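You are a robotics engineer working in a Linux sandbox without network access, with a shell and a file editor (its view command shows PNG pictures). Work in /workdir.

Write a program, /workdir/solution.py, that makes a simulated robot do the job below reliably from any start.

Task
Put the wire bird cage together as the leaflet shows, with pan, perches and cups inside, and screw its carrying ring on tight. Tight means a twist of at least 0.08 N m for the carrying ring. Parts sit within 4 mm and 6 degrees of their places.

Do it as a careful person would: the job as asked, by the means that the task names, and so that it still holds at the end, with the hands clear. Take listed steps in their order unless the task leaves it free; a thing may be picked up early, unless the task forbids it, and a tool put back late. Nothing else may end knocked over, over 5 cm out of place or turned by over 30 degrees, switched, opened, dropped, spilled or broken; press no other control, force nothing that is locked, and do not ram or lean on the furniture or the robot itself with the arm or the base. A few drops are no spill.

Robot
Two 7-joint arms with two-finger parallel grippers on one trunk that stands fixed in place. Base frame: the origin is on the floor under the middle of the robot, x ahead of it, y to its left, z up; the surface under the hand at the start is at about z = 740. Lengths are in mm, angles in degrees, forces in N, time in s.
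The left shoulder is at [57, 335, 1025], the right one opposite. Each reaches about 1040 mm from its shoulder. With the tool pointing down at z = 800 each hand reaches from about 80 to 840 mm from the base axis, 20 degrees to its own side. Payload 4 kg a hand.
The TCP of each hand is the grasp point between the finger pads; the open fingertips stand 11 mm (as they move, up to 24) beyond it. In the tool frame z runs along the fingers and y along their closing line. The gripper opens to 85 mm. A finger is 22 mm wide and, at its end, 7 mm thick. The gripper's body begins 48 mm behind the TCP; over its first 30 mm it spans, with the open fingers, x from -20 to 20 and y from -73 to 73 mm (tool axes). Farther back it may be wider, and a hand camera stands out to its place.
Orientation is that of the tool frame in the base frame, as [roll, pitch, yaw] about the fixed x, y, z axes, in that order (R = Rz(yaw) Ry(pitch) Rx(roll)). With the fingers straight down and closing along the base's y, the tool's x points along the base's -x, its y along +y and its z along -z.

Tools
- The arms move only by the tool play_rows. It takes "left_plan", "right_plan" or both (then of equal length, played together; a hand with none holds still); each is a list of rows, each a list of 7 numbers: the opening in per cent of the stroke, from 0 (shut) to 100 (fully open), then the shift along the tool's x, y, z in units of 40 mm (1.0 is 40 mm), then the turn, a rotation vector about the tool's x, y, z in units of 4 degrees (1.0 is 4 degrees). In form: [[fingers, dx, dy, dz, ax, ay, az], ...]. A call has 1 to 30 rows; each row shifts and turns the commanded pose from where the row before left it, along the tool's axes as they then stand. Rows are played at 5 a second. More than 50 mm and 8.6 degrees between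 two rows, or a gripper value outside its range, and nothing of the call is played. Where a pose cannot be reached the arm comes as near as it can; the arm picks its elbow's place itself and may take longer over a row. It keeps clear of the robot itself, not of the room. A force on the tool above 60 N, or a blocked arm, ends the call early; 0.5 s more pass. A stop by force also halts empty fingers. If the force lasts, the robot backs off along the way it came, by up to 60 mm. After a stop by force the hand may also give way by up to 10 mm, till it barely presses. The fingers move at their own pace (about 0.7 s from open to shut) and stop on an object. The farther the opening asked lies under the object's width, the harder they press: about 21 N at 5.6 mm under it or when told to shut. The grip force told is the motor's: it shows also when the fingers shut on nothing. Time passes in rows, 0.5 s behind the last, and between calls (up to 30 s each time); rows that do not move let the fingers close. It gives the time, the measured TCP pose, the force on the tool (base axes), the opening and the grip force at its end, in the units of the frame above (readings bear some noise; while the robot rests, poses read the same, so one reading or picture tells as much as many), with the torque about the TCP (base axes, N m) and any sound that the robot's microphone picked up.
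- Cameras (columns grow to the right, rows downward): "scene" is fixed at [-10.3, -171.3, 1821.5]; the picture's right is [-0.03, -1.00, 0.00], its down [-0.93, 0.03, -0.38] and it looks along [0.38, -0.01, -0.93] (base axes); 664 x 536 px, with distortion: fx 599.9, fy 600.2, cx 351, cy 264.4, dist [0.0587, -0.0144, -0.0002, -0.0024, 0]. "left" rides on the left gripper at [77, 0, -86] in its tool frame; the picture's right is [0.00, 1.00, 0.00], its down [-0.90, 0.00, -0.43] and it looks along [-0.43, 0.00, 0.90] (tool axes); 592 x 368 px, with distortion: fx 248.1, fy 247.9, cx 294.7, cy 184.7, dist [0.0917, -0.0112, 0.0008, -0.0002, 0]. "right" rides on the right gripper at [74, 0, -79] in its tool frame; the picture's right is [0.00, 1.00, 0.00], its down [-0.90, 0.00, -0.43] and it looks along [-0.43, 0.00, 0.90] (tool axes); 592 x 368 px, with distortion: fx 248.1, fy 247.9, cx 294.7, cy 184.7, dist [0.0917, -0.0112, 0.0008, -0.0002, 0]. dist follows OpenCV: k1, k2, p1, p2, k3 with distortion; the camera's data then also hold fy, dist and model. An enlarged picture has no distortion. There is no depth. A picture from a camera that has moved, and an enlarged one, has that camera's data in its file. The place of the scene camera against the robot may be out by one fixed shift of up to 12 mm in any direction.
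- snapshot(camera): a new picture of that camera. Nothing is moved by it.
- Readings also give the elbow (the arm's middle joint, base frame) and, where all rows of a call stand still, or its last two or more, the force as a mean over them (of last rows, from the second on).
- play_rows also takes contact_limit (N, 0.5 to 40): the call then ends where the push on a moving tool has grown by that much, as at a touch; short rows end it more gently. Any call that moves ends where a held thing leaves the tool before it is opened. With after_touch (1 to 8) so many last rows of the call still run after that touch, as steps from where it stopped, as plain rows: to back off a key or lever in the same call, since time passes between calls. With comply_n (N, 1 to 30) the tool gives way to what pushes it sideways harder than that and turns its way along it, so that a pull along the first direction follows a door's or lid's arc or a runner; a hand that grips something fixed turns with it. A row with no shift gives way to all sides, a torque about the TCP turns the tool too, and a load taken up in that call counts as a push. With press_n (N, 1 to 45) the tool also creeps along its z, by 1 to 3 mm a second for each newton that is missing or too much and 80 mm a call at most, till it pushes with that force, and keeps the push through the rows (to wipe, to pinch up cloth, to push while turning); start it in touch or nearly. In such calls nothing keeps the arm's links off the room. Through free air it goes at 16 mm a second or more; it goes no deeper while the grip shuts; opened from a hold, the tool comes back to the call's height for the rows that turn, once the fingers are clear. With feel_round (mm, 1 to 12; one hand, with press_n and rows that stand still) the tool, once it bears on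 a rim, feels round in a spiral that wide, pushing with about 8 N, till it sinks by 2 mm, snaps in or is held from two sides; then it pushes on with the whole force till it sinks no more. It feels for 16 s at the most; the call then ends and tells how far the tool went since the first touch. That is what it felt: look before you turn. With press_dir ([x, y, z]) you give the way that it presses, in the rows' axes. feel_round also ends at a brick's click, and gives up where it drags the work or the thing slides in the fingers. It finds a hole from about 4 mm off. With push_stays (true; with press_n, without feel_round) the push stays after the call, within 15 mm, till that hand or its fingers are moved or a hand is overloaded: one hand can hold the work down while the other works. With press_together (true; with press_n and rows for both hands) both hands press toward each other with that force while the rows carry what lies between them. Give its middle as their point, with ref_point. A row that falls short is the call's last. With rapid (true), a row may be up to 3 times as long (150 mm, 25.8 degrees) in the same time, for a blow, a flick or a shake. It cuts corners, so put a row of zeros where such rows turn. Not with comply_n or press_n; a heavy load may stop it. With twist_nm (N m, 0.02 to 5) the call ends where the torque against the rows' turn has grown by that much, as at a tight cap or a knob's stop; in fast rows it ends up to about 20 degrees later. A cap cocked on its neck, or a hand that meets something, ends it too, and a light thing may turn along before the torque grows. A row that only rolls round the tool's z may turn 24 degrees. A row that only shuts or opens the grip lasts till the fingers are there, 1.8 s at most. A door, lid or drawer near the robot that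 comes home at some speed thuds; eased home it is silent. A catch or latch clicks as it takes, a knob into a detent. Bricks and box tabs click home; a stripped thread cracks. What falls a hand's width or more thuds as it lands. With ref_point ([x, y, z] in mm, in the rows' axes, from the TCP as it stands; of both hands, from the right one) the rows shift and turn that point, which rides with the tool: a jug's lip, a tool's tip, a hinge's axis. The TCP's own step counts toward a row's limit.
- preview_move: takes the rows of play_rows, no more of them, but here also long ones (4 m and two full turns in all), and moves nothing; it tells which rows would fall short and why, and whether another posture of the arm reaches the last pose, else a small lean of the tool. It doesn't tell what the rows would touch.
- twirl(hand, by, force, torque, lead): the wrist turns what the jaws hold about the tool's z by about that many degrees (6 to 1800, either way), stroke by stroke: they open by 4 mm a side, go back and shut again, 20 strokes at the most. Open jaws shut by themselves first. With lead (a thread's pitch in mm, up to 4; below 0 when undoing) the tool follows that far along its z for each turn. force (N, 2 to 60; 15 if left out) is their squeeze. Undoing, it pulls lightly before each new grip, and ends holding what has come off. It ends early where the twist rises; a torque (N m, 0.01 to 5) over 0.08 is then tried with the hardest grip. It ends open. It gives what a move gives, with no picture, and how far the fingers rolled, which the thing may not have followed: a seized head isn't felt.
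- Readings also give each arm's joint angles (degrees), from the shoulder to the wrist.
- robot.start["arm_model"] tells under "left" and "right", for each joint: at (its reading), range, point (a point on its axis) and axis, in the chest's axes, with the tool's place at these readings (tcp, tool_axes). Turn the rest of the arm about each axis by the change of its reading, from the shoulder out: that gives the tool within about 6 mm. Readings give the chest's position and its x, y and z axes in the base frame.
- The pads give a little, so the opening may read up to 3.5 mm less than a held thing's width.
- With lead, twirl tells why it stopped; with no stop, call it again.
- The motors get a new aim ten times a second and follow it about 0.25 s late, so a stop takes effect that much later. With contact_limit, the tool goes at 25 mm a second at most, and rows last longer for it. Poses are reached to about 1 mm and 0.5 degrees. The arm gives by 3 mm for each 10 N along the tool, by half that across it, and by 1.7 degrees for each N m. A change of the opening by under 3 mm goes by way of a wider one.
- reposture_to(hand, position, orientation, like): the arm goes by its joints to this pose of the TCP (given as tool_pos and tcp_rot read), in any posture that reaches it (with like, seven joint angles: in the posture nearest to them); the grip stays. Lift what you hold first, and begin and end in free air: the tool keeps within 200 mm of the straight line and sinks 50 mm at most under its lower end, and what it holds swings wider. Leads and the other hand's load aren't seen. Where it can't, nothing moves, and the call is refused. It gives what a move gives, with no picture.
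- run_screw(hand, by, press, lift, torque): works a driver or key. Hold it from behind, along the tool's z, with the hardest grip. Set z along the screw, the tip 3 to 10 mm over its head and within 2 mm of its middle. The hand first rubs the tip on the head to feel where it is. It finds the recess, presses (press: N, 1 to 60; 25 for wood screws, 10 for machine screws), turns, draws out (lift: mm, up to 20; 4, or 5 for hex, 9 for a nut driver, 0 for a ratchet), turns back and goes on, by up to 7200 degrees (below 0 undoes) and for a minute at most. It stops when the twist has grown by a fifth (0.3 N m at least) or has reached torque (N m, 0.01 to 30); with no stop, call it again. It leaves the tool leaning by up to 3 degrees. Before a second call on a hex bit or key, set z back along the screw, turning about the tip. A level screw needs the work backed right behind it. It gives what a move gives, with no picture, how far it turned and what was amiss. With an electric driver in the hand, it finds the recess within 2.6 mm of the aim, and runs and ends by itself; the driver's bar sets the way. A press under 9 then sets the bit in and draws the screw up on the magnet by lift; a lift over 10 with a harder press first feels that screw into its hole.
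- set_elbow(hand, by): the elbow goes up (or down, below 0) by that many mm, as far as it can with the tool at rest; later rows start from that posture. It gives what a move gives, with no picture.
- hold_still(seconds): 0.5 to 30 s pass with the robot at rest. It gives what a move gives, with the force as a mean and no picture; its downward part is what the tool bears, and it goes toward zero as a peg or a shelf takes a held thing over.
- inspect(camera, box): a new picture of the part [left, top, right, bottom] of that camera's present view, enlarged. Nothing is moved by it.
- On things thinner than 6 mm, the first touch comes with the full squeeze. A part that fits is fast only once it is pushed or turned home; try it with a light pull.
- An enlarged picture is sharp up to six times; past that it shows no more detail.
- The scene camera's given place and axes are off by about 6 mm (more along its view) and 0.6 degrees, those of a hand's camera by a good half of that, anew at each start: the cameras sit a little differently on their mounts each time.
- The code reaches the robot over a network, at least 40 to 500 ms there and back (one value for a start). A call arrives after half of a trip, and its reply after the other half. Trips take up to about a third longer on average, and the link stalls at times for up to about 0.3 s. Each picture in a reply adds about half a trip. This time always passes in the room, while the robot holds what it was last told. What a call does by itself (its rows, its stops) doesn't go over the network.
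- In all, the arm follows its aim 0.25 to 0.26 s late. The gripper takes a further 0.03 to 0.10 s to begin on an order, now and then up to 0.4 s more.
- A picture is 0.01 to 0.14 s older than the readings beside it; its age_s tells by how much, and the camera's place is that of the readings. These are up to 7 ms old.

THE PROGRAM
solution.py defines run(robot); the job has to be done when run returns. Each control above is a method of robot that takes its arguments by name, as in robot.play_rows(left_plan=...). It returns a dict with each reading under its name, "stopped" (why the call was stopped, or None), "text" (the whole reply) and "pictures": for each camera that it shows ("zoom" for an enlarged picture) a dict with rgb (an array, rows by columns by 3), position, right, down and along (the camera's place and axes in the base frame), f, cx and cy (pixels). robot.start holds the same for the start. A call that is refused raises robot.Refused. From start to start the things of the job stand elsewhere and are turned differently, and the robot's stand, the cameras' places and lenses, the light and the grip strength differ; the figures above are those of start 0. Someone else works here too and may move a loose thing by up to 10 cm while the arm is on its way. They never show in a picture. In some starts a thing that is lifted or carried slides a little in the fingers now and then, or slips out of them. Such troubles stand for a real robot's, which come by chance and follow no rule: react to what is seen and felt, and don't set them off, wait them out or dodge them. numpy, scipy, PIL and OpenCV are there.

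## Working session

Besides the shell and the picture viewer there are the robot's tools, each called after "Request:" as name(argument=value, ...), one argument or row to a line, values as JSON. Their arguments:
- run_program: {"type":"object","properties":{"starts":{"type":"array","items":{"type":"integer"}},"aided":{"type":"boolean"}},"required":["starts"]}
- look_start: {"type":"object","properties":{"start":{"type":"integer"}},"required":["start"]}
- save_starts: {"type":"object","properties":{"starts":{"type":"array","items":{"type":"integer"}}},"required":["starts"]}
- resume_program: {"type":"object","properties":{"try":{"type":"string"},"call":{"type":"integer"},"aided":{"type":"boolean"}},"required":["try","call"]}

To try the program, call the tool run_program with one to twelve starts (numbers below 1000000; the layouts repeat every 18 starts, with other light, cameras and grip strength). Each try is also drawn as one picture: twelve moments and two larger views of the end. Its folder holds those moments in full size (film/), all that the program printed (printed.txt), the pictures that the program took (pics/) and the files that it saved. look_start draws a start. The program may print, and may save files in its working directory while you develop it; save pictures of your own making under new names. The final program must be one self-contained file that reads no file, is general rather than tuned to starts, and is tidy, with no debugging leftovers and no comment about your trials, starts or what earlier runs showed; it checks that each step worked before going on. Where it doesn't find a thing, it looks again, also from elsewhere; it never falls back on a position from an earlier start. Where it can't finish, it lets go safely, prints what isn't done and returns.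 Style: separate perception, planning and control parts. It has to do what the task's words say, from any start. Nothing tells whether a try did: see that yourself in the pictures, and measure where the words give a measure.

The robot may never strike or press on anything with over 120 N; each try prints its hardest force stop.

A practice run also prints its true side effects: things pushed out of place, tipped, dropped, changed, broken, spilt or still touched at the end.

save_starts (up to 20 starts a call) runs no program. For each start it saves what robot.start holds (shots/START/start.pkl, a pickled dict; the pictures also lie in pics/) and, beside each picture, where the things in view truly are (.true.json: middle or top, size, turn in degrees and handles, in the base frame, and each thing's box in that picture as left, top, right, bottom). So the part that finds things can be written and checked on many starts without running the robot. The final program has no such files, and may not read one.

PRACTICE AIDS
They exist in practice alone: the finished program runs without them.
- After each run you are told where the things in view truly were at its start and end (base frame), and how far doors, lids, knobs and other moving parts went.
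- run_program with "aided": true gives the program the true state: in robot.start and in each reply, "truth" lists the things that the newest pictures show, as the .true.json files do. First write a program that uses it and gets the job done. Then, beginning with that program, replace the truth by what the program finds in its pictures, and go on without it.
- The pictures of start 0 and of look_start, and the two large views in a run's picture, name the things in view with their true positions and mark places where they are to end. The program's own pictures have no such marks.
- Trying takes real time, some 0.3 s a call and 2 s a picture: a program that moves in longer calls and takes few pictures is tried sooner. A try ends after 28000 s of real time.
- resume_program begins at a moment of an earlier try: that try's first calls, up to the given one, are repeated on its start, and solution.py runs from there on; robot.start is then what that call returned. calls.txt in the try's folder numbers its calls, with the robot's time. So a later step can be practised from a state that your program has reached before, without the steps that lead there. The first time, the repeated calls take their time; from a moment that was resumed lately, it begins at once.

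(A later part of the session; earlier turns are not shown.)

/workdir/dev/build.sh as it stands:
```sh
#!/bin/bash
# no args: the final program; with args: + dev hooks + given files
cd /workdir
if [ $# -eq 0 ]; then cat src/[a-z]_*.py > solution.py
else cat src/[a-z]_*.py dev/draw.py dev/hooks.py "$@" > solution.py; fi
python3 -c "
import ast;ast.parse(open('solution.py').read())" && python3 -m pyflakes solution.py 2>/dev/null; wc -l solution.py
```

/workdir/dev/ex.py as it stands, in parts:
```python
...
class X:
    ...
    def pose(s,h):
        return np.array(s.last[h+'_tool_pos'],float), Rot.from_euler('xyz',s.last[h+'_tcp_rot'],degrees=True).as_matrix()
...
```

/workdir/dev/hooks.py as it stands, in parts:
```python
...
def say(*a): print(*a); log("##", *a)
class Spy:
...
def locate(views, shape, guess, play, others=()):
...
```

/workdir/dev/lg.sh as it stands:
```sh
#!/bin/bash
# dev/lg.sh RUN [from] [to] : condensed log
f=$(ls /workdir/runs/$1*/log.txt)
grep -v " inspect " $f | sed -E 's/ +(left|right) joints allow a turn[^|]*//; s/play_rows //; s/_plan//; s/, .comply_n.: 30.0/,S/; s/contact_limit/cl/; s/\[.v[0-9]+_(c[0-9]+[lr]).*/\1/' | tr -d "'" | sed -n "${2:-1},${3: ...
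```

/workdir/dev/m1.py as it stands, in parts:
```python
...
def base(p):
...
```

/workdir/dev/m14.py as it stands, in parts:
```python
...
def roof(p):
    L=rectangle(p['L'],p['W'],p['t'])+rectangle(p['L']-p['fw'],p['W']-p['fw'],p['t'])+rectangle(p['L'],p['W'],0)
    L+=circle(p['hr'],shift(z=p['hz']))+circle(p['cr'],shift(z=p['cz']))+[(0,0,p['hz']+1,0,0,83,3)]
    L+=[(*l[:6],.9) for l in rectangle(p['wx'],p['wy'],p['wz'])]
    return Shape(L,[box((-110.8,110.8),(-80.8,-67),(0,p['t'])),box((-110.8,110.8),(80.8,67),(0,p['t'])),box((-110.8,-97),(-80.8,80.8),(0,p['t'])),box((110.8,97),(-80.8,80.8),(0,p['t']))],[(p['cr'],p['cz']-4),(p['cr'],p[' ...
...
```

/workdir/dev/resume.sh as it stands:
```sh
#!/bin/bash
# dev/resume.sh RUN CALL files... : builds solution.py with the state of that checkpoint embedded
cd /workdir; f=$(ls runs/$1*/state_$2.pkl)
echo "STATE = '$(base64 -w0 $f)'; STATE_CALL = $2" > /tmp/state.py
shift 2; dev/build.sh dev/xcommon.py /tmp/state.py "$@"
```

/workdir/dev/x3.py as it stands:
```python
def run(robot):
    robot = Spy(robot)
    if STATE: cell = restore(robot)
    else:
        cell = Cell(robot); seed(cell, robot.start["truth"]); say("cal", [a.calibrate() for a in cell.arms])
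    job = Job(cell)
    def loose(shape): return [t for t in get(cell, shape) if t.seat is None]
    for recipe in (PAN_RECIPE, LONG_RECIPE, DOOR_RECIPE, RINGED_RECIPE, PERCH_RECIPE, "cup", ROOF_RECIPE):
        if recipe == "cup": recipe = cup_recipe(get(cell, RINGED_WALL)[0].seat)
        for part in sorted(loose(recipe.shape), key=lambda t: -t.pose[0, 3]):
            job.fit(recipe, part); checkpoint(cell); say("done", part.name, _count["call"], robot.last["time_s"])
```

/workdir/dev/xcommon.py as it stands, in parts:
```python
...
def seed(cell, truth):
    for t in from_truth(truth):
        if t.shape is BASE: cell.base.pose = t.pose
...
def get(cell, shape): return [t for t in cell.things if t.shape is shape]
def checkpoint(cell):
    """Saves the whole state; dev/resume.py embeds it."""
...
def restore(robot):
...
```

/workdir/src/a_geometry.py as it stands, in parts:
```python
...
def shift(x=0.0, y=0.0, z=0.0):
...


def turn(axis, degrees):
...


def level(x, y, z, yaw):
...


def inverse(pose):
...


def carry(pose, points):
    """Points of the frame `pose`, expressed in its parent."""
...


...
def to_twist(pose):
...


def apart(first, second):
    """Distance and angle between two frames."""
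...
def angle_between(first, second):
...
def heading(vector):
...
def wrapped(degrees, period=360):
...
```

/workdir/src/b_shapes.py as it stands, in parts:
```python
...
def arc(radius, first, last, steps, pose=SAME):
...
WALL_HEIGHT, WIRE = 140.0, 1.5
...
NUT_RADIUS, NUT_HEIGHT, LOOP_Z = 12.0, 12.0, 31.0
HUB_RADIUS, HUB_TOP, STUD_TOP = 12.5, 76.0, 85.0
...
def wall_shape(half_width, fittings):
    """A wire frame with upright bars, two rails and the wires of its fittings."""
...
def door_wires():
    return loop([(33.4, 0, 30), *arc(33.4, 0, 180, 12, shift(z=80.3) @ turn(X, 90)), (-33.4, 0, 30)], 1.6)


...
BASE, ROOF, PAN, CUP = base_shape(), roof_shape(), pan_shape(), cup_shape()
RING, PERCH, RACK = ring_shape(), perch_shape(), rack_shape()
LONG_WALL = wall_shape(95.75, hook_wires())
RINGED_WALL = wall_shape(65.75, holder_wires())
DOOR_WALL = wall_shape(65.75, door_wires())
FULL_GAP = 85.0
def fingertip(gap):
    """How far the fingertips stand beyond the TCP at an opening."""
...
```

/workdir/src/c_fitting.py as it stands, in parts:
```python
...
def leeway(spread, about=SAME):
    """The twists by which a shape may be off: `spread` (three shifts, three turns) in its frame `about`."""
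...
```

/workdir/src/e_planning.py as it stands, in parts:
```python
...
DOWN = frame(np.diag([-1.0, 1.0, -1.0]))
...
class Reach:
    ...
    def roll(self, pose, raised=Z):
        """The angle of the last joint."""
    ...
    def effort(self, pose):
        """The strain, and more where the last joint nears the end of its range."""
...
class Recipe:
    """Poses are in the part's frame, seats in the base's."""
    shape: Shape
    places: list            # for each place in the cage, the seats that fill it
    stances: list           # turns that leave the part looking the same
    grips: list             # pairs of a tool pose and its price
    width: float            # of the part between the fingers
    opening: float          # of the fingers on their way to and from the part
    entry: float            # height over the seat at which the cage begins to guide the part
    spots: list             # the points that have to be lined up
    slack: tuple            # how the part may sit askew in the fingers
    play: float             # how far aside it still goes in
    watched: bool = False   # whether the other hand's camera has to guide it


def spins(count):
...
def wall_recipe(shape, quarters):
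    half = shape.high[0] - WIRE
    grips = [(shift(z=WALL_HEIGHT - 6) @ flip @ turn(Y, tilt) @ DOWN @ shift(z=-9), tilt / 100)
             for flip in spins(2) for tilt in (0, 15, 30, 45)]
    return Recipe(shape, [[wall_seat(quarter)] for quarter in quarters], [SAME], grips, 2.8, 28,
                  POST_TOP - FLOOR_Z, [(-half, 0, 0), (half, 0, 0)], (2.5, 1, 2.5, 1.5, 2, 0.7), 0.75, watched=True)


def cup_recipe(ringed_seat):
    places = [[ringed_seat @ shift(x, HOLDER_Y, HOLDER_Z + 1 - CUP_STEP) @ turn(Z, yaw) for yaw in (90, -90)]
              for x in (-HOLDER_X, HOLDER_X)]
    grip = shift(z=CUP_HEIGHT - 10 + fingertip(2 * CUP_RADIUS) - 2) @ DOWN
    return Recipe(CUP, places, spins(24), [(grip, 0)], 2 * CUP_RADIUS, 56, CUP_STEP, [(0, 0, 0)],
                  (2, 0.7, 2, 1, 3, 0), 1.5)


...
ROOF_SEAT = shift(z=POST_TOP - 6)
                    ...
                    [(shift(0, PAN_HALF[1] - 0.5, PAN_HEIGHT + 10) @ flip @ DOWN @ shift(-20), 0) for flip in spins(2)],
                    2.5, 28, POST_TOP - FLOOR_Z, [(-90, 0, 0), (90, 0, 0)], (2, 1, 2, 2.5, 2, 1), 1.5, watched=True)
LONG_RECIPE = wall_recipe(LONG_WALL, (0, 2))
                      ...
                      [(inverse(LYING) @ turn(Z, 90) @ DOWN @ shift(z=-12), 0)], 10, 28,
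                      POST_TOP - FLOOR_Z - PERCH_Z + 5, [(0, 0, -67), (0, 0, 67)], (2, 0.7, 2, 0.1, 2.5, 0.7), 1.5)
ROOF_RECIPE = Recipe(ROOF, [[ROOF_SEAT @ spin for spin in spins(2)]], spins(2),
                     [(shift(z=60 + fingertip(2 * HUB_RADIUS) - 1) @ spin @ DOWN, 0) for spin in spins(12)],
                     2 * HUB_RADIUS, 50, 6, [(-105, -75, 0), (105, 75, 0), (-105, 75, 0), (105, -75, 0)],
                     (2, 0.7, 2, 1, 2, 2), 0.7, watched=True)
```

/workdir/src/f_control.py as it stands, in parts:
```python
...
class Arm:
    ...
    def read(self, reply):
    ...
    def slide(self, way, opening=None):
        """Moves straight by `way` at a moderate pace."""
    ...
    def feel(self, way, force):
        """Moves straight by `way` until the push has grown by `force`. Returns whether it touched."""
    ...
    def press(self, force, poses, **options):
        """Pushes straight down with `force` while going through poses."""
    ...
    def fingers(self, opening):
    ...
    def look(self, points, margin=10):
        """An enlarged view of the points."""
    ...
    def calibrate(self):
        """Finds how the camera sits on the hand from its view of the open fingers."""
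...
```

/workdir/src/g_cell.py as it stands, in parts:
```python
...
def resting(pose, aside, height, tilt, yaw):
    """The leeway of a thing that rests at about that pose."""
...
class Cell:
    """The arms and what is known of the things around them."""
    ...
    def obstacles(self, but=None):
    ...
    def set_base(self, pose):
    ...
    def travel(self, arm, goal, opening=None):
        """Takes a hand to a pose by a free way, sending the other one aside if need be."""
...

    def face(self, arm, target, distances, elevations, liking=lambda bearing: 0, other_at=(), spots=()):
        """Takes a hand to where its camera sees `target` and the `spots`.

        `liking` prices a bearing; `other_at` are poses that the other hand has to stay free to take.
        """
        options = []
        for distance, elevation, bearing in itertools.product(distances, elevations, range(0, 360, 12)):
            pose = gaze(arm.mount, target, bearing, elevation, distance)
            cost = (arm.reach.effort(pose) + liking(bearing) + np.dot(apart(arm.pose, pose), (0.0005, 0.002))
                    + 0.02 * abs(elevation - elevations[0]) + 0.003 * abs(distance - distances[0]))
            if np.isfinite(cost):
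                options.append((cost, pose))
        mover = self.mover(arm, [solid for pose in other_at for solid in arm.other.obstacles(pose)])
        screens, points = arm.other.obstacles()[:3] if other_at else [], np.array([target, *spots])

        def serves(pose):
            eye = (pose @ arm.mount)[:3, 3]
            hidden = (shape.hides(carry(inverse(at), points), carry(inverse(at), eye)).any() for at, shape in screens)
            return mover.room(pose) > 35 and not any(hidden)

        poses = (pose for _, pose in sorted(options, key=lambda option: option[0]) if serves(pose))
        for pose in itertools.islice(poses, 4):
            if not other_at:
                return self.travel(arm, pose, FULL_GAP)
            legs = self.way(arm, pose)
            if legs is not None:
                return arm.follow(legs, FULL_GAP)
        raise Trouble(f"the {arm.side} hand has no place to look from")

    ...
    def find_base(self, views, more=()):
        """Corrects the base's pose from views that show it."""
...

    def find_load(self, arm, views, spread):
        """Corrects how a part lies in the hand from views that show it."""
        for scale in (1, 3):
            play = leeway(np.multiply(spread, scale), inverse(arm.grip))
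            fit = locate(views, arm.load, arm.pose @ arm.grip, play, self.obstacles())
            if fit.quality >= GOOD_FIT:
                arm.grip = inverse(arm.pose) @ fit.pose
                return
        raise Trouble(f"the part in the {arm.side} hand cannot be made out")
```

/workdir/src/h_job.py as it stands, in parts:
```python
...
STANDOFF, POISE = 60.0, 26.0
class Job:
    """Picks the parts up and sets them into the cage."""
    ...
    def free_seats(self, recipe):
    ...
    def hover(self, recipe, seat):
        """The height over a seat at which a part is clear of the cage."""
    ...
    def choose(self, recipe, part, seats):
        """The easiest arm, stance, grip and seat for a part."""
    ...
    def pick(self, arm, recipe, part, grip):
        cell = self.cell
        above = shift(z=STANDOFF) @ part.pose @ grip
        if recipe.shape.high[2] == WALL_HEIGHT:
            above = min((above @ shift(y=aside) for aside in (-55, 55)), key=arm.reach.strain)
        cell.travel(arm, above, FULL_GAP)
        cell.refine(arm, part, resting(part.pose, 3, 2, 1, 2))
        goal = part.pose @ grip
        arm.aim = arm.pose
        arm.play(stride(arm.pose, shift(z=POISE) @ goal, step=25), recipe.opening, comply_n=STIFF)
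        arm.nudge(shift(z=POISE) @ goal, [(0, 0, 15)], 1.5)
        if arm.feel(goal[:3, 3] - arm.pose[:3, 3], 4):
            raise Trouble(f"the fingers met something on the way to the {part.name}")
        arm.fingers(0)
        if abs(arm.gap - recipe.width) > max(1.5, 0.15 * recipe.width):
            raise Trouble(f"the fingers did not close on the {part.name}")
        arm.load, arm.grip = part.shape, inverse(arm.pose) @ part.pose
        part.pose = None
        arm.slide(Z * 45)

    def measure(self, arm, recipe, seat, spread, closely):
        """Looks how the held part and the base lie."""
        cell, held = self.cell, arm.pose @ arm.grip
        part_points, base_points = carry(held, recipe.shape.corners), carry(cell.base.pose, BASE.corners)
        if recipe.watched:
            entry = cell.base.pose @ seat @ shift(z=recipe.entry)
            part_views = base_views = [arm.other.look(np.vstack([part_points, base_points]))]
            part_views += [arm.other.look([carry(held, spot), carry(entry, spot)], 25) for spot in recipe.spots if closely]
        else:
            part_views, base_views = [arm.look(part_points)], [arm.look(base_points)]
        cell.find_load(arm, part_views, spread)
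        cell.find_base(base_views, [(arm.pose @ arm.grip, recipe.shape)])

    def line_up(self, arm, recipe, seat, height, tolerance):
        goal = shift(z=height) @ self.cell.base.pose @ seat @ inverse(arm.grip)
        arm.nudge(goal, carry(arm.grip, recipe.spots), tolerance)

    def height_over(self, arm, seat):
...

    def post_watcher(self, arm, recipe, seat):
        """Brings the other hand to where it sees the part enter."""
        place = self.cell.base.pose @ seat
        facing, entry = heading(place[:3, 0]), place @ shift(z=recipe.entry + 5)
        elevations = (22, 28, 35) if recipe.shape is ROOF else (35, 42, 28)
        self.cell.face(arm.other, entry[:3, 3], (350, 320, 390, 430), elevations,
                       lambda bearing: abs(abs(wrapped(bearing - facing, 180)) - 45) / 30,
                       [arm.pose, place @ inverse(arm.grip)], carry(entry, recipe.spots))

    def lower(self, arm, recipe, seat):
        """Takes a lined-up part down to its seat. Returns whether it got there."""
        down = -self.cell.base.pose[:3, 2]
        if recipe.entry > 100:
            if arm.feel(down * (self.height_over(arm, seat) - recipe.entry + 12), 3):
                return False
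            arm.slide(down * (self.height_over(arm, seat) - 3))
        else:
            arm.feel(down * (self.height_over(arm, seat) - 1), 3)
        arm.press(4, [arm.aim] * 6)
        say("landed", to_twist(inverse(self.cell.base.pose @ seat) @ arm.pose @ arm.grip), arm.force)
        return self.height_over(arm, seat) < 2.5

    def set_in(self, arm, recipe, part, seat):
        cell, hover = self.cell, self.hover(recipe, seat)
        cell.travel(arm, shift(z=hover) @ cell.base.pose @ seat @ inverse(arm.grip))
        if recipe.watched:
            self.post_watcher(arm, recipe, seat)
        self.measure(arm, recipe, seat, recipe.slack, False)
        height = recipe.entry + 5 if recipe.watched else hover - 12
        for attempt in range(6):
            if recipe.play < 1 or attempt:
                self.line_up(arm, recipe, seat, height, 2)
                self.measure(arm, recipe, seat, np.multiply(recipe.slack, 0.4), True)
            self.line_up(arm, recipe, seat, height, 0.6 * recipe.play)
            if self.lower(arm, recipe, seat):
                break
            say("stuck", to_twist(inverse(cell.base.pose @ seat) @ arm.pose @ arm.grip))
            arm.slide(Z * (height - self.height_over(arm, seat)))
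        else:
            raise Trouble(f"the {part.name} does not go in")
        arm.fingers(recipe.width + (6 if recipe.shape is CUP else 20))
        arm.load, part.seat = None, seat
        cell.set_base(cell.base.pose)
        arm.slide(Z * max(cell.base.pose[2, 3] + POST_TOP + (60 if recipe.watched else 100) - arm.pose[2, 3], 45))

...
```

View /workdir/view/a.png

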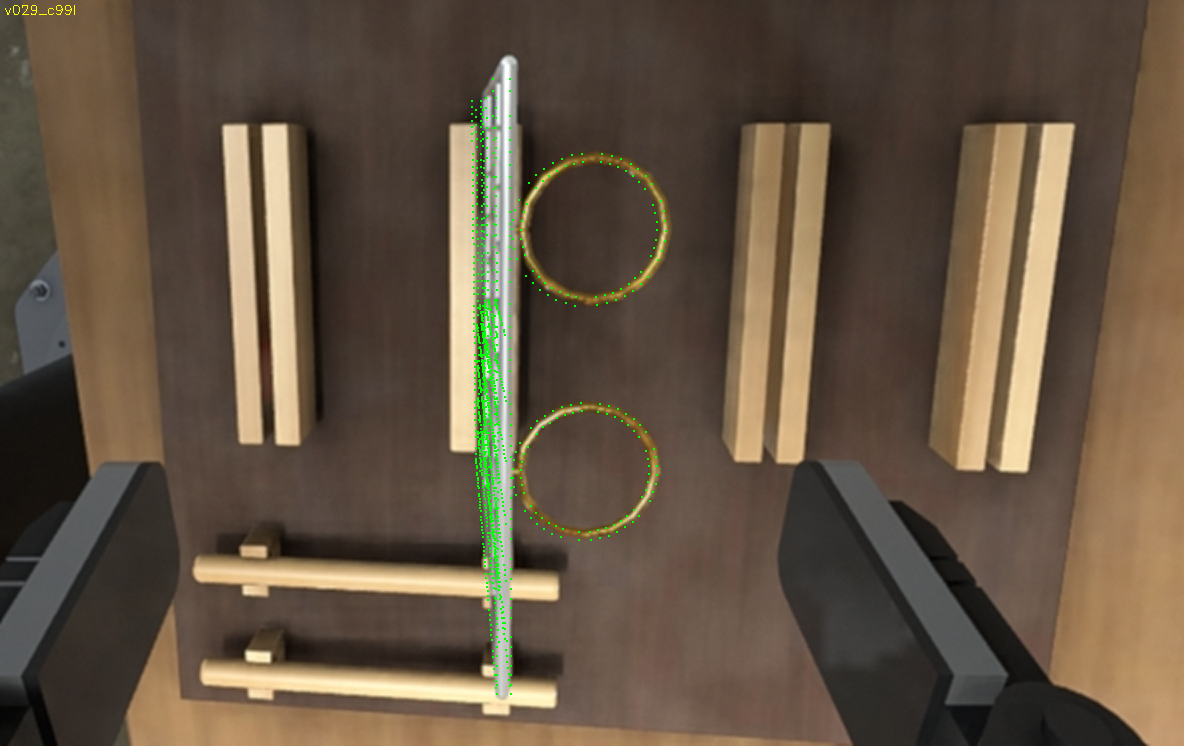

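```bash
cd /workdir; python3 - <<'PYEOF'
p='src/b_shapes.py'; s=open(p).read()
s=s.replace("wall_shape(95.75,","wall_shape(95.85,").replace("wall_shape(65.75,","wall_shape(65.85,").replace("13.31 *","13.32 *")
s=s.replace("*arc(33.4, 0, 180, 12, shift(z=80.3) @ turn(X, 90)), (-33.4, 0, 30)], 1.6)","*arc(33.4, 0, 180, 12, shift(z=79.8) @ turn(X, 90)), (-33.4, 0, 30)], 1.9)")
open(p,'w').write(s)
p='src/e_planning.py'; s=open(p).read()
s=s.replace("""    watched: bool = False   # whether the other hand's camera has to guide it
""","""    watched: bool = False   # whether the other hand's camera has to guide it
    aside: float = 0.0      # how far the hand steps aside so as not to see the part edge-on
""")
s=s.replace("(2.5, 1, 2.5, 1.5, 2, 0.7), 0.75, watched=True)","(2.5, 2, 2.5, 1.5, 2, 0.7), 0.75, True, 55)")
s=s.replace("[(-90, 0, 0), (90, 0, 0)], (2, 1, 2, 2.5, 2, 1), 1.5, watched=True)","[(-88, -58, 9), (88, -58, 9)], (2, 2, 2, 2.5, 2, 1), 1.5, watched=True)")
open(p,'w').write(s)
p='src/g_cell.py'; s=open(p).read()
s=s.replace("liking=lambda bearing: 0,","liking=lambda outward: 0,").replace("`liking` prices a bearing;","`liking` prices the direction from the target to the camera;")
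s=s.replace("""            cost = (arm.reach.effort(pose) + liking(bearing) + np.dot(apart(arm.pose, pose), (0.0005, 0.002))
""","""            cost = (arm.reach.effort(pose) + liking(-(pose @ arm.mount)[:3, 2])
                    + np.dot(apart(arm.pose, pose), (0.0005, 0.002))
""")
s=s.replace("""    def find_load(self, arm, views, spread):
        \"\"\"Corrects how a part lies in the hand from views that show it.\"\"\"
        for scale in (1, 3):
            play = leeway(np.multiply(spread, scale), inverse(arm.grip))
            fit = locate(views, arm.load, arm.pose @ arm.grip, play, self.obstacles())
""","""    def find_load(self, arm, views, play):
        \"\"\"Corrects how a part lies in the hand from views that show it.\"\"\"
        for scale in (1, 3):
            fit = locate(views, arm.load, arm.pose @ arm.grip, play * scale, self.obstacles())
""")
open(p,'w').write(s)
p='src/h_job.py'; s=open(p).read()
s=s.replace("""        above = shift(z=STANDOFF) @ part.pose @ grip
        if recipe.shape.high[2] == WALL_HEIGHT:
            above = min((above @ shift(y=aside) for aside in (-55, 55)), key=arm.reach.strain)
        cell.travel(arm, above, FULL_GAP)
""","""        above = [shift(z=STANDOFF) @ part.pose @ grip @ shift(y=side * recipe.aside) for side in (-1, 1)]
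        cell.travel(arm, min(above, key=arm.reach.strain), FULL_GAP)
""")
a=s.index("    def measure("); b=s.index("    def line_up(")
s=s[:a]+'''    def measure(self, arm, recipe):
        """Looks how the held part and the base lie."""
        cell, held = self.cell, arm.pose @ arm.grip
        part_points, base_points = carry(held, recipe.shape.corners), carry(cell.base.pose, BASE.corners)
        if recipe.watched:
            part_view = base_view = arm.other.look(np.vstack([part_points, base_points]))
        else:
            part_view, base_view = arm.look(part_points), arm.look(base_points)
        cell.find_load(arm, [part_view], leeway(recipe.slack, inverse(arm.grip)))
        cell.find_base([base_view], [(arm.pose @ arm.grip, recipe.shape)])

    def triangulate(self, arm, recipe, seat):
        """Measures the part against the base in close views from two sides."""
        cell, watcher = self.cell, arm.other
        held, entry = arm.pose @ arm.grip, cell.base.pose @ seat @ shift(z=recipe.entry)

        def close_views():
            return [watcher.look([carry(held, spot), carry(entry, spot)], 25) for spot in recipe.spots]

        views = close_views()
        self.post_watcher(arm, recipe, seat, unlike=-(watcher.pose @ watcher.mount)[:3, 2])
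        views += close_views()
        cell.find_load(arm, views, leeway((2, 2, 2, 0.6, 0.6, 0.6)))
        cell.find_base(views, [(arm.pose @ arm.grip, recipe.shape)])

'''+s[b:]
a=s.index("    def post_watcher("); b=s.index("    def lower(")
s=s[:a]+'''    def post_watcher(self, arm, recipe, seat, unlike=None):
        """Brings the other hand to where it sees the part enter, if it can from well beside the direction `unlike`."""
        place = self.cell.base.pose @ seat
        facing, entry = heading(place[:3, 0]), place @ shift(z=recipe.entry + 5)

        def liking(outward):
            sameness = 0 if unlike is None else max(32 - angle_between(outward, unlike), 0) / 5
            return (abs(wrapped(heading(outward) - facing, 180)) / 45 - 1.2) ** 2 + sameness

        elevations = (22, 28, 35) if recipe.shape is ROOF else (35, 42, 28, 20)
        self.cell.face(arm.other, entry[:3, 3], (350, 320, 390, 430), elevations, liking,
                       [arm.pose, place @ inverse(arm.grip)], carry(entry, recipe.spots))

'''+s[b:]
s=s.replace("""        self.measure(arm, recipe, seat, recipe.slack, False)
        height = recipe.entry + 5 if recipe.watched else hover - 12
        for attempt in range(6):
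            if recipe.play < 1 or attempt:
                self.line_up(arm, recipe, seat, height, 2)
                self.measure(arm, recipe, seat, np.multiply(recipe.slack, 0.4), True)
""","""        height = recipe.entry + 7 if recipe.watched else hover - 12
        for attempt in range(4):
            self.measure(arm, recipe)
            if recipe.watched:
                self.line_up(arm, recipe, seat, height, 2)
                self.triangulate(arm, recipe, seat)
""")
open(p,'w').write(s)
PYEOF
cat > dev/x4.py <<'PYEOF'
def run(robot):
    robot = Spy(robot); cell = restore(robot); job = Job(cell)
    recipe = LONG_RECIPE; part = sorted(get(cell, LONG_WALL), key=lambda t: -t.pose[0, 3])[0]
    arm, stance, grip, seat = job.choose(recipe, part, job.free_seats(recipe))
    job.pick(arm, recipe, part, grip)
    cell.travel(arm, shift(z=job.hover(recipe, seat)) @ cell.base.pose @ seat @ inverse(arm.grip))
    job.post_watcher(arm, recipe, seat)
    H = recipe.entry + 7
    def off():
        T = inverse(cell.base.pose @ seat) @ arm.pose @ arm.grip
        return (carry(T, recipe.spots) - recipe.spots - (0, 0, recipe.entry)).ravel()
    job.measure(arm, recipe); job.line_up(arm, recipe, seat, H, 2)
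    for dx, dy, yaw, how in [(0, 0, 0, ""), (0, 1.2, 0, "w"), (1.5, 0, 0, "w"), (0, -2, 0, "f"), (-2, 1, 0, "f"), (1.5, -1.5, 0, "w"), (0, 1, .6, "f"), (-1, 1.5, .6, "w")]:
        job.triangulate(arm, recipe, seat)
        job.line_up(arm, recipe, seat @ level(dx, dy, 0, yaw), H, .7)
        before = off()
        hit = arm.feel(-Z * 14, 3)
        say("aim", dx, dy, yaw, "before", before, "hit", hit, off())
        if hit and how == "f":
            r = arm.press(4, [arm.aim] * 3, feel_round=3); say("  felt", r, off())
        if hit and how == "w":
            p = arm.aim
            ring = [shift(r * np.cos(a), r * np.sin(a)) @ p for r in (1, 2) for a in np.radians(np.arange(0, 360, 45))]
            r = arm.press(3, [p] * 6 + ring + [p] * 2); say("  wiggled", r, off())
        arm.aim = arm.pose
        arm.slide(Z * (H - job.height_over(arm, seat)))
    checkpoint(cell)
PYEOF
dev/resume.sh 015_start7 20 dev/x4.py; sed -n 18,24p runs/015_start7/calls.txt | cut -c1-150
```

```text
1377 solution.py
18 40.4 s play_rows
19 43.1 s play_rows
20 43.3 s inspect
21 48.9 s play_rows
22 49.1 s inspect
23 51.1 s play_rows
24 52.9 s play_rows
```

Request:
resume_program(
  try="015_start7",
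  call=20,
  aided=true,
)

```text
start 7: the program ran to its end; ended at 183 s after 88 calls; force stops 0; side effects: cage long is still touched; picture: runs/016_start7/film.png
truly, at the start (base frame, mm): cage base middle [380.0, -169.0, 818.0], turned -163.0 degrees; tin pan middle [351.0, -429.0, 758.0], turned -90.0 degrees; cage roof middle [524.0, -440.0, 791.0], turned -90.0 degrees; long cage wall middle [576.0, 152.0, 819.0], turned -95.0 degrees; long cage wall middle [506.0, 158.0, 819.0], turned -95.0 degrees; ringed cage wall middle [428.0, 165.0, 817.0], turned -95.0 degrees; cage door wall middle [333.0, 173.0, 819.0], turned -95.0 degrees; wooden perch middle [353.0, 64.0, 764.0], turned -95.0 degrees; blue feed cup middle [380.0, -574.0, 765.0], turned -91.0 degrees; wooden perch middle [350.0, 21.0, 764.0], turned -95.0 degrees; blue feed cup middle [442.0, -687.0, 756.0], turned 127.0 degrees; carrying ring middle [436.0, -647.0, 756.0], turned 28.0 degrees; parts board middle [439.0, 129.0, 755.0], turned -95.0 degrees; leaflet middle [769.0, -205.0, 873.0], turned -89.0 degrees
truly, at the end (base frame, mm): cage base middle [380.0, -169.0, 818.0], turned -163.0 degrees; tin pan middle [380.0, -167.0, 763.0], turned 17.0 degrees; cage roof middle [524.0, -440.0, 791.0], turned -90.0 degrees; long cage wall middle [361.0, -107.0, 973.0], turned -162.0 degrees; long cage wall middle [506.0, 158.0, 819.0], turned -95.0 degrees; ringed cage wall middle [428.0, 165.0, 817.0], turned -95.0 degrees; cage door wall middle [333.0, 173.0, 819.0], turned -95.0 degrees; wooden perch middle [353.0, 64.0, 764.0], turned -95.0 degrees; blue feed cup middle [380.0, -574.0, 765.0], turned -91.0 degrees; wooden perch middle [350.0, 21.0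, 764.0], turned -95.0 degrees; blue feed cup middle [442.0, -687.0, 756.0], turned 127.0 degrees; carrying ring middle [436.0, -647.0, 756.0], turned 28.0 degrees; parts board middle [439.0, 129.0, 755.0], turned -95.0 degrees; parts board middle [449.0, -464.0, 744.0], turned -90.0 degrees
aim 0 0 0 before [-0.02  0.02  6.99 -0.02 -0.32  7.88] hit False [-0.09  0.44 -8.11 -0.09  0.42 -7.22]
aim 0 1.2 0 before [-0.92  1.75  6.37 -0.92  1.73  6.51] hit False [-0.54  0.73 -7.89 -0.54  0.7  -7.42]
aim 1.5 0 0 before [ 1.68 -0.07  6.34  1.68  0.32  6.94] hit True [ 1.07 -0.52  0.21  1.06 -0.13  0.47]
  wiggled None [ 0.02  0.02 -0.63  0.01  0.74 -0.69]
aim 0 -2 0 before [-0.45 -2.45  7.7  -0.45 -2.34  7.68] hit False [-0.26 -1.47 -6.41 -0.26 -1.68 -6.42]
aim -2 1 0 before [-1.44  1.37  6.95 -1.44  0.89  7.08] hit True [-1.32  2.02 -1.11 -1.32  1.86 -0.66]
  felt None [  0.28  -0.46 -62.7    0.27  -0.29 -61.26]
aim 1.5 -1.5 0 before [ 1.18 -1.63  5.93  1.17 -0.85  7.2 ] hit False [ 0.78 -1.09 -8.11  0.78 -0.64 -7.16]
aim 0 1 0.6 before [-0.25 -0.4   5.68 -0.29  2.28  8.05] hit False [-0.31 -0.66 -8.86 -0.33  1.7  -6.82]
aim -1 1.5 0.6 before [-0.94  0.44  6.95 -0.96  2.65  6.63] hit True [-0.75  0.86 -0.15 -0.76  2.74 -0.47]
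  wiggled None [ -0.91   0.12 -19.02  -0.91   1.68 -19.  ]
```

```bash
cd /workdir; W=330 dev/lg.sh 016 | cut -c1-330 | grep -v "^[0-9]* [0-9.]* {left: 1,S}" | sed -E 's/ J\[[^]]*\]//; s/press_dir: \[[^]]*\]//' | cut -c1-250
```

```text
21 47.8 {left: 21}  l [523.2, 156.9, 956.2] [176.0, -0.1, -94.8] F[0.3, -0.4, 0.1] M[0.0, 0.0, 0.0] gap 85.4
  fit 0 LONG_WALL q=0.83 n=600 [566.2  152.5  751.21] yaw -94.96 lean 4.48 moved [ 0.36 -1.3   1.64 -0.48 -0.25  0.02] c22l
23 50.4 {left: 6,S}  l [576.7, 152.1, 919.3] [175.5, 0.0, -95.3] F[0.5, -0.1, -0.1] M[0.0, -0.01, 0.0] gap 28.6
24 52.1 {left: 5,S, cl: 4}  l [577.3, 151.7, 893.6] [175.5, 0.0, -95.3] F[0.7, 0.8, -0.8] M[-0.02, 0.0, -0.02] gap 28.6
25 53.5 {left: 1}  l [577.3, 151.6, 893.8] [175.6, 0.0, -95.3] F[0.5, -0.1, 0.4] M[0.01, -0.02, 0.01] gap 2.5
26 55.2 {left: 5,S}  l [577.2, 151.5, 939.1] [175.6, 0.0, -95.3] F[0.8, 0.5, -1.8] M[0.01, 0.02, -0.03] gap 2.5
27 58.3 {right: 11}  r [401.1, -470.3, 1089.5] [-179.9, 0.1, 17.0] F[0.2, -0.6, 0.0] M[0.01, 0.02, 0.0] gap 22.7
28 63.2 {left: 17}  l [356.1, -102.1, 1058.9] [179.9, 0.6, -163.4] F[-0.4, -0.6, -0.2] M[-0.01, 0.03, -0.02] gap 2.5
29 68.0 {right: 19}  r [309.4, -264.1, 1058.4] [179.8, 29.5, -108.0] F[0.1, 0.1, 0.7] M[0.0, 0.05, 0.0] gap 85.3
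  fit 1 LONG_WALL q=0.84 n=600 [ 357.85 -101.65  915.65] yaw -163.36 lean 0.38 moved [-0.29  0.78 -0.63  0.37  0.11 -0.38] c30r
  fit 2 BASE q=0.88 n=600 [ 379.94 -169.58  741.17] yaw -162.91 lean 0.05 moved [ 0.06  0.8   1.25  0.08 -0.14 -0.03] c30r
31 69.9 {left: 2,S}  l [358.7, -103.1, 1048.9] [179.6, -0.1, -162.9] F[0.2, 0.0, -0.7] M[0.01, 0.0, 0.01] gap 2.5
35 74.8 {right: 11}  r [475.3, -226.6, 1059.1] [-179.9, 29.9, -47.8] F[0.6, -0.2, -0.1] M[0.0, 0.01, 0.02] gap 85.3
  fit 3 LONG_WALL q=0.90 n=1858 [ 360.03 -102.84  903.31] yaw -162.99 lean 0.56 moved [-0.04 -0.   -0.53 -0.46  0.24 -0.03] c33r
  fit 4 BASE q=0.91 n=1553 [ 380.58 -168.98  741.63] yaw -162.89 lean 0.25 moved [-0.79 -0.38  0.46 -0.01  0.19  0.02] c33r
39 79.4 {left: 3,S, cl: 3}  l [359.8, -103.1, 1034.2] [179.6, -0.1, -162.8] F[0.5, -0.2, -1.1] M[0.01, -0.02, 0.01] gap 2.5
## aim 0 0 0 before [-0.02  0.02  6.99 -0.02 -0.32  7.88] hit False [-0.09  0.44 -8.11 -0.09  0.42 -7.22]
40 80.8 {left: 3,S}  l [359.7, -102.4, 1049.6] [179.6, -0.1, -162.9] F[0.1, 0.5, -1.0] M[-0.02, 0.02, 0.05] gap 2.5
43 84.7 {right: 11}  r [309.9, -266.0, 1060.6] [179.7, 29.7, -108.1] F[0.4, 0.0, 0.4] M[0.05, 0.03, -0.02] gap 85.3
  fit 5 LONG_WALL q=0.97 n=1841 [ 359.84 -102.06  905.41] yaw -163.10 lean 0.45 moved [-0.1   0.05  0.4   0.13  0.16 -0.11] c41r
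  fit 6 BASE q=0.89 n=1490 [ 380.45 -169.53  741.24] yaw -163.10 lean 0.18 moved [ 0.29  0.48 -0.38  0.1  -0.07 -0.21] c41r
49 91.4 {left: 3,S, cl: 3}  l [360.8, -103.8, 1033.3] [179.4, -0.2, -162.9] F[-0.3, 1.1, -0.8] M[-0.01, 0.03, 0.02] gap 2.5
## aim 0 1.2 0 before [-0.92  1.75  6.37 -0.92  1.73  6.51] hit False [-0.54  0.73 -7.89 -0.54  0.7  -7.42]
50 92.7 {left: 3,S}  l [360.6, -104.1, 1048.3] [179.6, -0.1, -162.9] F[-0.5, 0.1, -0.9] M[0.0, 0.0, 0.01] gap 2.5
53 96.8 {right: 11}  r [474.6, -226.9, 1060.1] [-179.9, 29.9, -47.6] F[0.0, 0.5, 0.4] M[-0.01, 0.01, 0.03] gap 85.3
  fit 7 LONG_WALL q=0.88 n=1830 [ 361.49 -104.1   905.23] yaw -162.83 lean 0.61 moved [-0.59  0.62  0.72 -0.17 -0.2   0.27] c51r
  fit 8 BASE q=0.85 n=1539 [ 379.69 -168.95  741.01] yaw -162.95 lean 0.11 moved [ 0.56 -0.77 -0.23 -0.05 -0.06  0.15] c51r
57 101.3 {left: 3,S, cl: 3}  l [356.9, -102.3, 1040.4] [179.5, 0.0, -162.9] F[0.3, 0.4, -0.1] M[-0.01, 0.0, 0.03] gap 2.5 STOP stopped in row 3 (left hand): the force on the tool changed by as much as was asked; the commanded pose now lies on the row
## aim 1.5 0 0 before [ 1.68 -0.07  6.34  1.68  0.32  6.94] hit True [ 1.07 -0.52  0.21  1.06 -0.13  0.47]
58 106.8 {left: 24, press_n: 3, }  l [357.8, -102.5, 1039.4] [179.6, 0.1, -162.8] F[1.9, 0.9, 2.5] M[0.0, -0.08, -0.02] gap 2.5
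##   wiggled None [ 0.02  0.02 -0.63  0.01  0.74 -0.69]
59 108.0 {left: 2,S}  l [356.6, -102.8, 1046.4] [179.6, -0.1, -162.9] F[0.2, -0.9, -0.2] M[0.0, 0.03, 0.01] gap 2.5
62 112.1 {right: 11}  r [308.1, -264.0, 1060.6] [179.8, 29.9, -108.1] F[-0.3, 0.2, 0.6] M[-0.03, -0.01, 0.01] gap 85.3
  fit 9 LONG_WALL q=0.96 n=1824 [ 356.65 -101.99  902.61] yaw -163.05 lean 0.57 moved [ 0.56 -0.76 -0.53  0.14  0.16 -0.22] c60r
  fit 10 BASE q=0.94 n=1550 [ 380.2  -168.97  741.25] yaw -162.99 lean 0.08 moved [-0.48  0.17  0.23  0.   -0.03 -0.04] c60r
68 119.0 {left: 3,S, cl: 3}  l [359.3, -100.7, 1034.4] [179.7, -0.1, -162.9] F[-0.1, -0.2, -0.5] M[-0.15, -0.01, -0.04] gap 2.5
## aim 0 -2 0 before [-0.45 -2.45  7.7  -0.45 -2.34  7.68] hit False [-0.26 -1.47 -6.41 -0.26 -1.68 -6.42]
69 120.3 {left: 3,S}  l [359.4, -100.1, 1048.1] [179.6, -0.1, -162.9] F[0.3, 0.6, -1.6] M[-0.04, -0.01, 0.01] gap 2.5
72 124.4 {right: 11}  r [473.9, -227.1, 1059.5] [-179.9, 29.9, -47.8] F[1.0, -0.3, 1.0] M[0.01, -0.08, -0.02] gap 85.3
  fit 11 LONG_WALL q=0.95 n=1841 [359.21 -99.92 903.88] yaw -163.07 lean 0.46 moved [ 0.23  0.35 -0.13  0.   -0.07 -0.02] c70r
  fit 12 BASE q=0.95 n=1495 [ 380.06 -169.47  741.24] yaw -162.92 lean 0.08 moved [ 0.28  0.44 -0.01  0.04 -0.03  0.06] c70r
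80 133.5 {left: 3,S, cl: 3}  l [361.6, -103.9, 1040.0] [179.6, -0.2, -162.8] F[0.0, -0.1, -0.3] M[0.04, 0.05, -0.02] gap 2.5 STOP stopped in row 3 (left hand): the force on the tool changed by as much as was asked; the commanded pose now lies on the 
## aim -2 1 0 before [-1.44  1.37  6.95 -1.44  0.89  7.08] hit True [-1.32  2.02 -1.11 -1.32  1.86 -0.66]
81 142.8 {left: 3, press_n: 4, , feel_round: 3}  l [360.4, -102.7, 978.9] [179.3, -0.5, -162.7] F[-0.1, 0.7, -0.8] M[-0.01, -0.01, -0.04] gap 2.8| the left tool went since the first touch: [-0.7, 1.3, -60.6]
##   felt None [  0.28  -0.46 -62.7    0.27  -0.29 -61.26]
82 144.8 {left: 6,S}  l [360.4, -103.8, 1047.9] [179.3, -0.5, -162.6] F[-0.2, -0.3, -0.7] M[0.0, 0.0, -0.03] gap 2.3
85 148.9 {right: 11}  r [308.1, -264.0, 1059.4] [179.8, 30.0, -107.9] F[0.4, -0.5, -0.5] M[0.05, -0.01, -0.02] gap 85.3
  fit 13 LONG_WALL q=0.97 n=1827 [ 359.07 -103.11  904.23] yaw -163.19 lean 0.95 moved [ 0.03 -0.1   0.04 -0.03 -0.13  0.08] c83r
  fit 14 BASE q=0.95 n=1533 [ 380.42 -169.69  741.48] yaw -162.93 lean 0.12 moved [-0.28  0.32  0.24  0.04  0.02 -0.  ] c83r
90 154.8 {left: 3,S, cl: 3}  l [358.6, -100.4, 1033.4] [-179.7, -0.2, -162.7] F[0.7, 0.4, -1.2] M[-0.05, -0.03, -0.01] gap 2.3
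## aim 1.5 -1.5 0 before [ 1.18 -1.63  5.93  1.17 -0.85  7.2 ] hit False [ 0.78 -1.09 -8.11  0.78 -0.64 -7.16]
91 156.1 {left: 3,S}  l [358.3, -100.5, 1048.6] [-179.8, -0.3, -162.6] F[0.8, 0.9, -0.9] M[-0.04, -0.02, 0.0] gap 2.3
94 160.2 {right: 11}  r [473.2, -226.3, 1060.0] [179.9, 29.7, -48.1] F[-0.4, 0.3, -0.5] M[0.02, -0.02, -0.02] gap 85.3
  fit 15 LONG_WALL q=0.89 n=1810 [ 358.45 -101.16  904.61] yaw -162.16 lean 0.65 moved [-0.42 -0.57 -0.31  0.17 -0.26  0.53] c92r
  fit 16 BASE q=0.85 n=1513 [ 379.81 -168.86  740.99] yaw -162.97 lean 0.14 moved [ 0.34 -0.98 -0.49 -0.06  0.07 -0.05] c92r
98 165.3 {left: 3,S, cl: 3}  l [359.3, -101.9, 1033.1] [-179.9, -0.2, -162.7] F[-0.4, -0.2, -0.8] M[-0.01, 0.0, -0.01] gap 2.3
## aim 0 1 0.6 before [-0.25 -0.4   5.68 -0.29  2.28  8.05] hit False [-0.31 -0.66 -8.86 -0.33  1.7  -6.82]
99 166.6 {left: 3,S}  l [359.8, -101.8, 1048.6] [-179.8, -0.3, -162.6] F[-0.1, 0.2, -1.0] M[0.01, 0.0, -0.03] gap 2.3
102 170.8 {right: 11}  r [308.5, -264.1, 1059.8] [179.7, 29.7, -108.1] F[-0.5, 0.3, 0.2] M[-0.03, 0.02, 0.01] gap 85.3
  fit 17 LONG_WALL q=0.87 n=1826 [ 359.27 -102.42  904.77] yaw -162.78 lean 0.34 moved [ 0.34 -0.15 -0.24 -0.23  0.25 -0.62] c100r
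  fit 18 BASE q=0.89 n=1527 [ 379.89 -168.96  741.22] yaw -162.95 lean 0.08 moved [-0.05  0.12  0.23  0.   -0.06  0.02] c100r
106 175.8 {left: 3,S, cl: 3}  l [359.7, -103.4, 1041.1] [-179.9, 0.2, -162.2] F[0.4, -0.3, -0.8] M[0.02, 0.03, -0.01] gap 2.3 STOP stopped in row 3 (left hand): the force on the tool changed by as much as was asked; the commanded pose now lies on the
## aim -1 1.5 0.6 before [-0.94  0.44  6.95 -0.96  2.65  6.63] hit True [-0.75  0.86 -0.15 -0.76  2.74 -0.47]
107 181.3 {left: 24, press_n: 3, }  l [360.0, -102.9, 1022.4] [179.9, 0.1, -162.3] F[0.3, -0.1, -0.3] M[0.04, 0.05, -0.15] gap 2.9
##   wiggled None [ -0.91   0.12 -19.02  -0.91   1.68 -19.  ]
108 182.8 {left: 4,S}  l [359.6, -103.8, 1048.1] [-179.9, 0.2, -162.1] F[-0.2, -0.3, -0.2] M[-0.01, 0.0, -0.03] gap 2.7
CHECKPOINT 108
```

```bash
cd /workdir; python3 - <<'PYEOF'
p='src/h_job.py'; s=open(p).read()
a=s.index("    def lower("); b=s.index("    def set_in(")
s=s[:a]+'''    def lower(self, arm, recipe, seat):
        """Takes a lined-up part down to its seat. Returns whether it got there."""
        down = -self.cell.base.pose[:3, 2]
        inside = max(recipe.entry - 12, 1) if recipe.entry > 100 else 1
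        touched = arm.feel(down * (self.height_over(arm, seat) - inside), 3)
        if touched and recipe.watched and self.height_over(arm, seat) > recipe.entry - 4:
            say("felt at", to_twist(inverse(self.cell.base.pose @ seat) @ arm.pose @ arm.grip))
            arm.press(4, [arm.aim] * 3, feel_round=3)
        if recipe.entry > 100:
            if self.height_over(arm, seat) > recipe.entry - 5:
                return False
            arm.slide(down * (self.height_over(arm, seat) - 22))
            arm.feel(down * (self.height_over(arm, seat) - 2), 6)
        arm.press(4, [arm.aim] * 6)
        say("landed", to_twist(inverse(self.cell.base.pose @ seat) @ arm.pose @ arm.grip), arm.force)
        return self.height_over(arm, seat) < 2.5

'''+s[b:]
s=s.replace("self.line_up(arm, recipe, seat, height, 0.6 * recipe.play)","self.line_up(arm, recipe, seat, height, recipe.play)")
open(p,'w').write(s)
p='src/e_planning.py'; s=open(p).read()
s=s.replace("play: float             # how far aside it still goes in","play: float             # how closely it has to be lined up")
s=s.replace("(2, 0.7, 2, 1, 3, 0), 1.5)","(2, 0.7, 2, 1, 3, 0), 0.9)").replace("2, 1), 1.5, watched","2, 1), 0.9, watched").replace("2.5, 0.7), 1.5)","2.5, 0.7), 0.9)")
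open(p,'w').write(s)
PYEOF
dev/resume.sh 015_start12 97 dev/x3.py
```

```text
1365 solution.py
```

Request:
resume_program(
  try="015_start12",
  call=97,
  aided=true,
)

```text
start 12: the program crashed; ended at 160 s after 1 calls; force stops 0; side effects: cage door on the floor; picture: runs/017_start12/film.png
truly, at the start (base frame, mm): cage base middle [404.0, -102.0, 818.0], turned -170.0 degrees; tin pan middle [392.0, -346.0, 758.0], turned -94.0 degrees; cage roof middle [564.0, -368.0, 791.0], turned -94.0 degrees; long cage wall middle [604.0, 206.0, 819.0], turned -93.0 degrees; long cage wall middle [534.0, 210.0, 819.0], turned -93.0 degrees; ringed cage wall middle [456.0, 215.0, 817.0], turned -93.0 degrees; cage door wall middle [361.0, 220.0, 819.0], turned -93.0 degrees; wooden perch middle [385.0, 112.0, 764.0], turned -93.0 degrees; blue feed cup middle [372.0, -513.0, 765.0], turned -8.0 degrees; wooden perch middle [382.0, 69.0, 764.0], turned -93.0 degrees; blue feed cup middle [603.0, -657.0, 756.0], turned -29.0 degrees; carrying ring middle [503.0, -654.0, 765.0], turned -136.0 degrees; parts board middle [469.0, 179.0, 755.0], turned -93.0 degrees; parts board middle [488.0, -387.0, 744.0], turned -94.0 degrees; leaflet middle [824.0, -85.0, 873.0], turned -98.0 degrees
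truly, at the end (base frame, mm): cage base middle [437.0, -56.0, 818.0], turned 172.0 degrees; tin pan middle [437.0, -56.0, 763.0], turned -8.0 degrees; cage roof middle [566.0, -380.0, 791.0], turned -90.0 degrees; long cage wall middle [414.0, 15.0, 840.0], turned -29.0 degrees; long cage wall middle [395.0, -190.0, 755.0], turned 0.0 degrees; ringed cage wall middle [457.0, 216.0, 817.0], turned -93.0 degrees; cage door wall middle [262.0, -90.0, 34.0], turned -66.0 degrees; wooden perch middle [385.0, 113.0, 764.0], turned -93.0 degrees; blue feed cup middle [383.0, -537.0, 765.0], turned -5.0 degrees; wooden perch middle [382.0, 70.0, 764.0], turned -94.0 degrees; blue feed cup middle [603.0, -657.0, 756.0], turned -29.0 degrees; carrying ring middle [503.0, -654.0, 765.0], turned -136.0 degrees; parts board middle [469.0, 180.0, 755.0], turned -93.0 degrees; parts board middle [491.0, -405.0, 744.0], turned -90.0 degrees
Traceback (most recent call last):
  File "solution.py", line 1365, in run
    job.fit(recipe, part); checkpoint(cell); say("done", part.name, _count["call"], robot.last["time_s"])
    ~~~~~~~^^^^^^^^^^^^^^
  File "solution.py", line 1227, in fit
    self.pick(arm, recipe, part, grip)
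    ~~~~~~~~~^^^^^^^^^^^^^^^^^^^^^^^^^
  File "solution.py", line 1113, in pick
    cell.travel(arm, min(above, key=arm.reach.strain), FULL_GAP)
    ~~~~~~~~~~~^^^^^^^^^^^^^^^^^^^^^^^^^^^^^^^^^^^^^^^^^^^^^^^^^
  File "solution.py", line 991, in travel
    arm.follow(legs, opening)
    ~~~~~~~~~~^^^^^^^^^^^^^^^
  File "solution.py", line 849, in follow
    raise Trouble(f"the {self.side} hand ended {distance:.0f} mm and {angle:.0f} degrees short: {stopped}")
<run_path>.Trouble: the left hand ended 14 mm and 1 degrees short: None
```

```bash
cd /workdir
cat >> src/e_planning.py <<'PYEOF'
RING_RECIPE = Recipe(RING, [[ROOF_SEAT @ shift(z=HUB_TOP) @ spin for spin in spins(24)]], spins(2),
                     [(shift(z=NUT_HEIGHT + 3 + fingertip(4)) @ DOWN, 0)], 4.4, 36, STUD_TOP - HUB_TOP, [(0, 0, 0)],
                     (2, 0.5, 1, 0.7, 3, 0.5), 0.7)
PYEOF
cat > dev/x5.py <<'PYEOF'
def run(robot):
    robot = Spy(robot); cell = Cell(robot); seed(cell, robot.start["truth"]); say("cal", [a.calibrate() for a in cell.arms])
    job = Job(cell); roof = get(cell, ROOF)[0]; ring = get(cell, RING)[0]
    job.fit(ROOF_RECIPE, roof); say("roof done", robot.last["time_s"])
    recipe = RING_RECIPE
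    arm, stance, grip, seat = job.choose(recipe, ring, recipe.places[0])
    ring.pose = ring.pose @ stance
    job.pick(arm, recipe, ring, grip)
    def cost(seat): return max(abs(arm.reach.roll(cell.base.pose @ seat @ turn(Z, -a) @ grip)) for a in (0, 60, 120, 180))
    seat = min(recipe.places[0], key=cost)
    cell.travel(arm, shift(z=30) @ cell.base.pose @ seat @ inverse(arm.grip))
    v = arm.look(carry(arm.pose @ arm.grip, RING.corners), 25)
    cell.find_load(arm, [v], leeway(recipe.slack, inverse(arm.grip)))
    w = arm.look(carry(roof.pose, ROOF.corners))
    fit = locate([w, v], ROOF, roof.pose, resting(roof.pose, 2, 1.5, .3, .7), [(arm.pose @ arm.grip, RING)])
    say("roof seen", fit.quality, to_twist(inverse(roof.pose) @ fit.pose), "grip", to_twist(arm.grip @ grip))
    cell.set_base(fit.pose @ inverse(roof.seat))
    cell.face(arm.other, (roof.pose @ shift(z=90))[:3, 3], (260, 300), (20, 28), other_at=[arm.pose @ turn(Z, a) for a in range(0, 181, 45)])
    def peek(tag):
        p = carry(roof.pose, [(0, 0, 70), (0, 0, 110)]); vv = arm.other.look(p, 15); cv2.imwrite(f"peek_{tag}.png", vv.rgb[::-1, ::-1, ::-1])
    job.line_up(arm, recipe, seat, 15, .7); peek("00")
    say("hit", arm.feel(-Z * 14, 3), job.height_over(arm, seat))
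    arm.press(5, [arm.aim] * 6); say("pressed", job.height_over(arm, seat), arm.force, arm.moment); peek("01")
    def about(a): return arm.aim @ arm.grip @ turn(Z, -a) @ inverse(arm.grip)
    for k in range(14):
        stopped = arm.press(5, [about(a) for a in range(10, 181, 10)], twist_nm=0.15)
        say("stroke", k, round(job.height_over(arm, seat), 2), arm.force, arm.moment, arm.gap, (stopped or "")[:90])
        if k % 2 == 0 or stopped: peek(f"{k+2:02d}")
        if stopped: break
        arm.fingers(50); arm.play([about(-a) for a in range(20, 181, 20)]); arm.fingers(0)
    for k in range(4):
        stopped = arm.press(5, [about(a) for a in (2, 4, 4, 4)])
        say("more", round(job.height_over(arm, seat), 2), heading(arm.pose[:3, 0]), arm.force, arm.moment, stopped)
    arm.fingers(40); arm.load = None; arm.slide(Z * 70); peek("99")
PYEOF
dev/build.sh dev/xcommon.py dev/x5.py
```

```text
1390 solution.py
```

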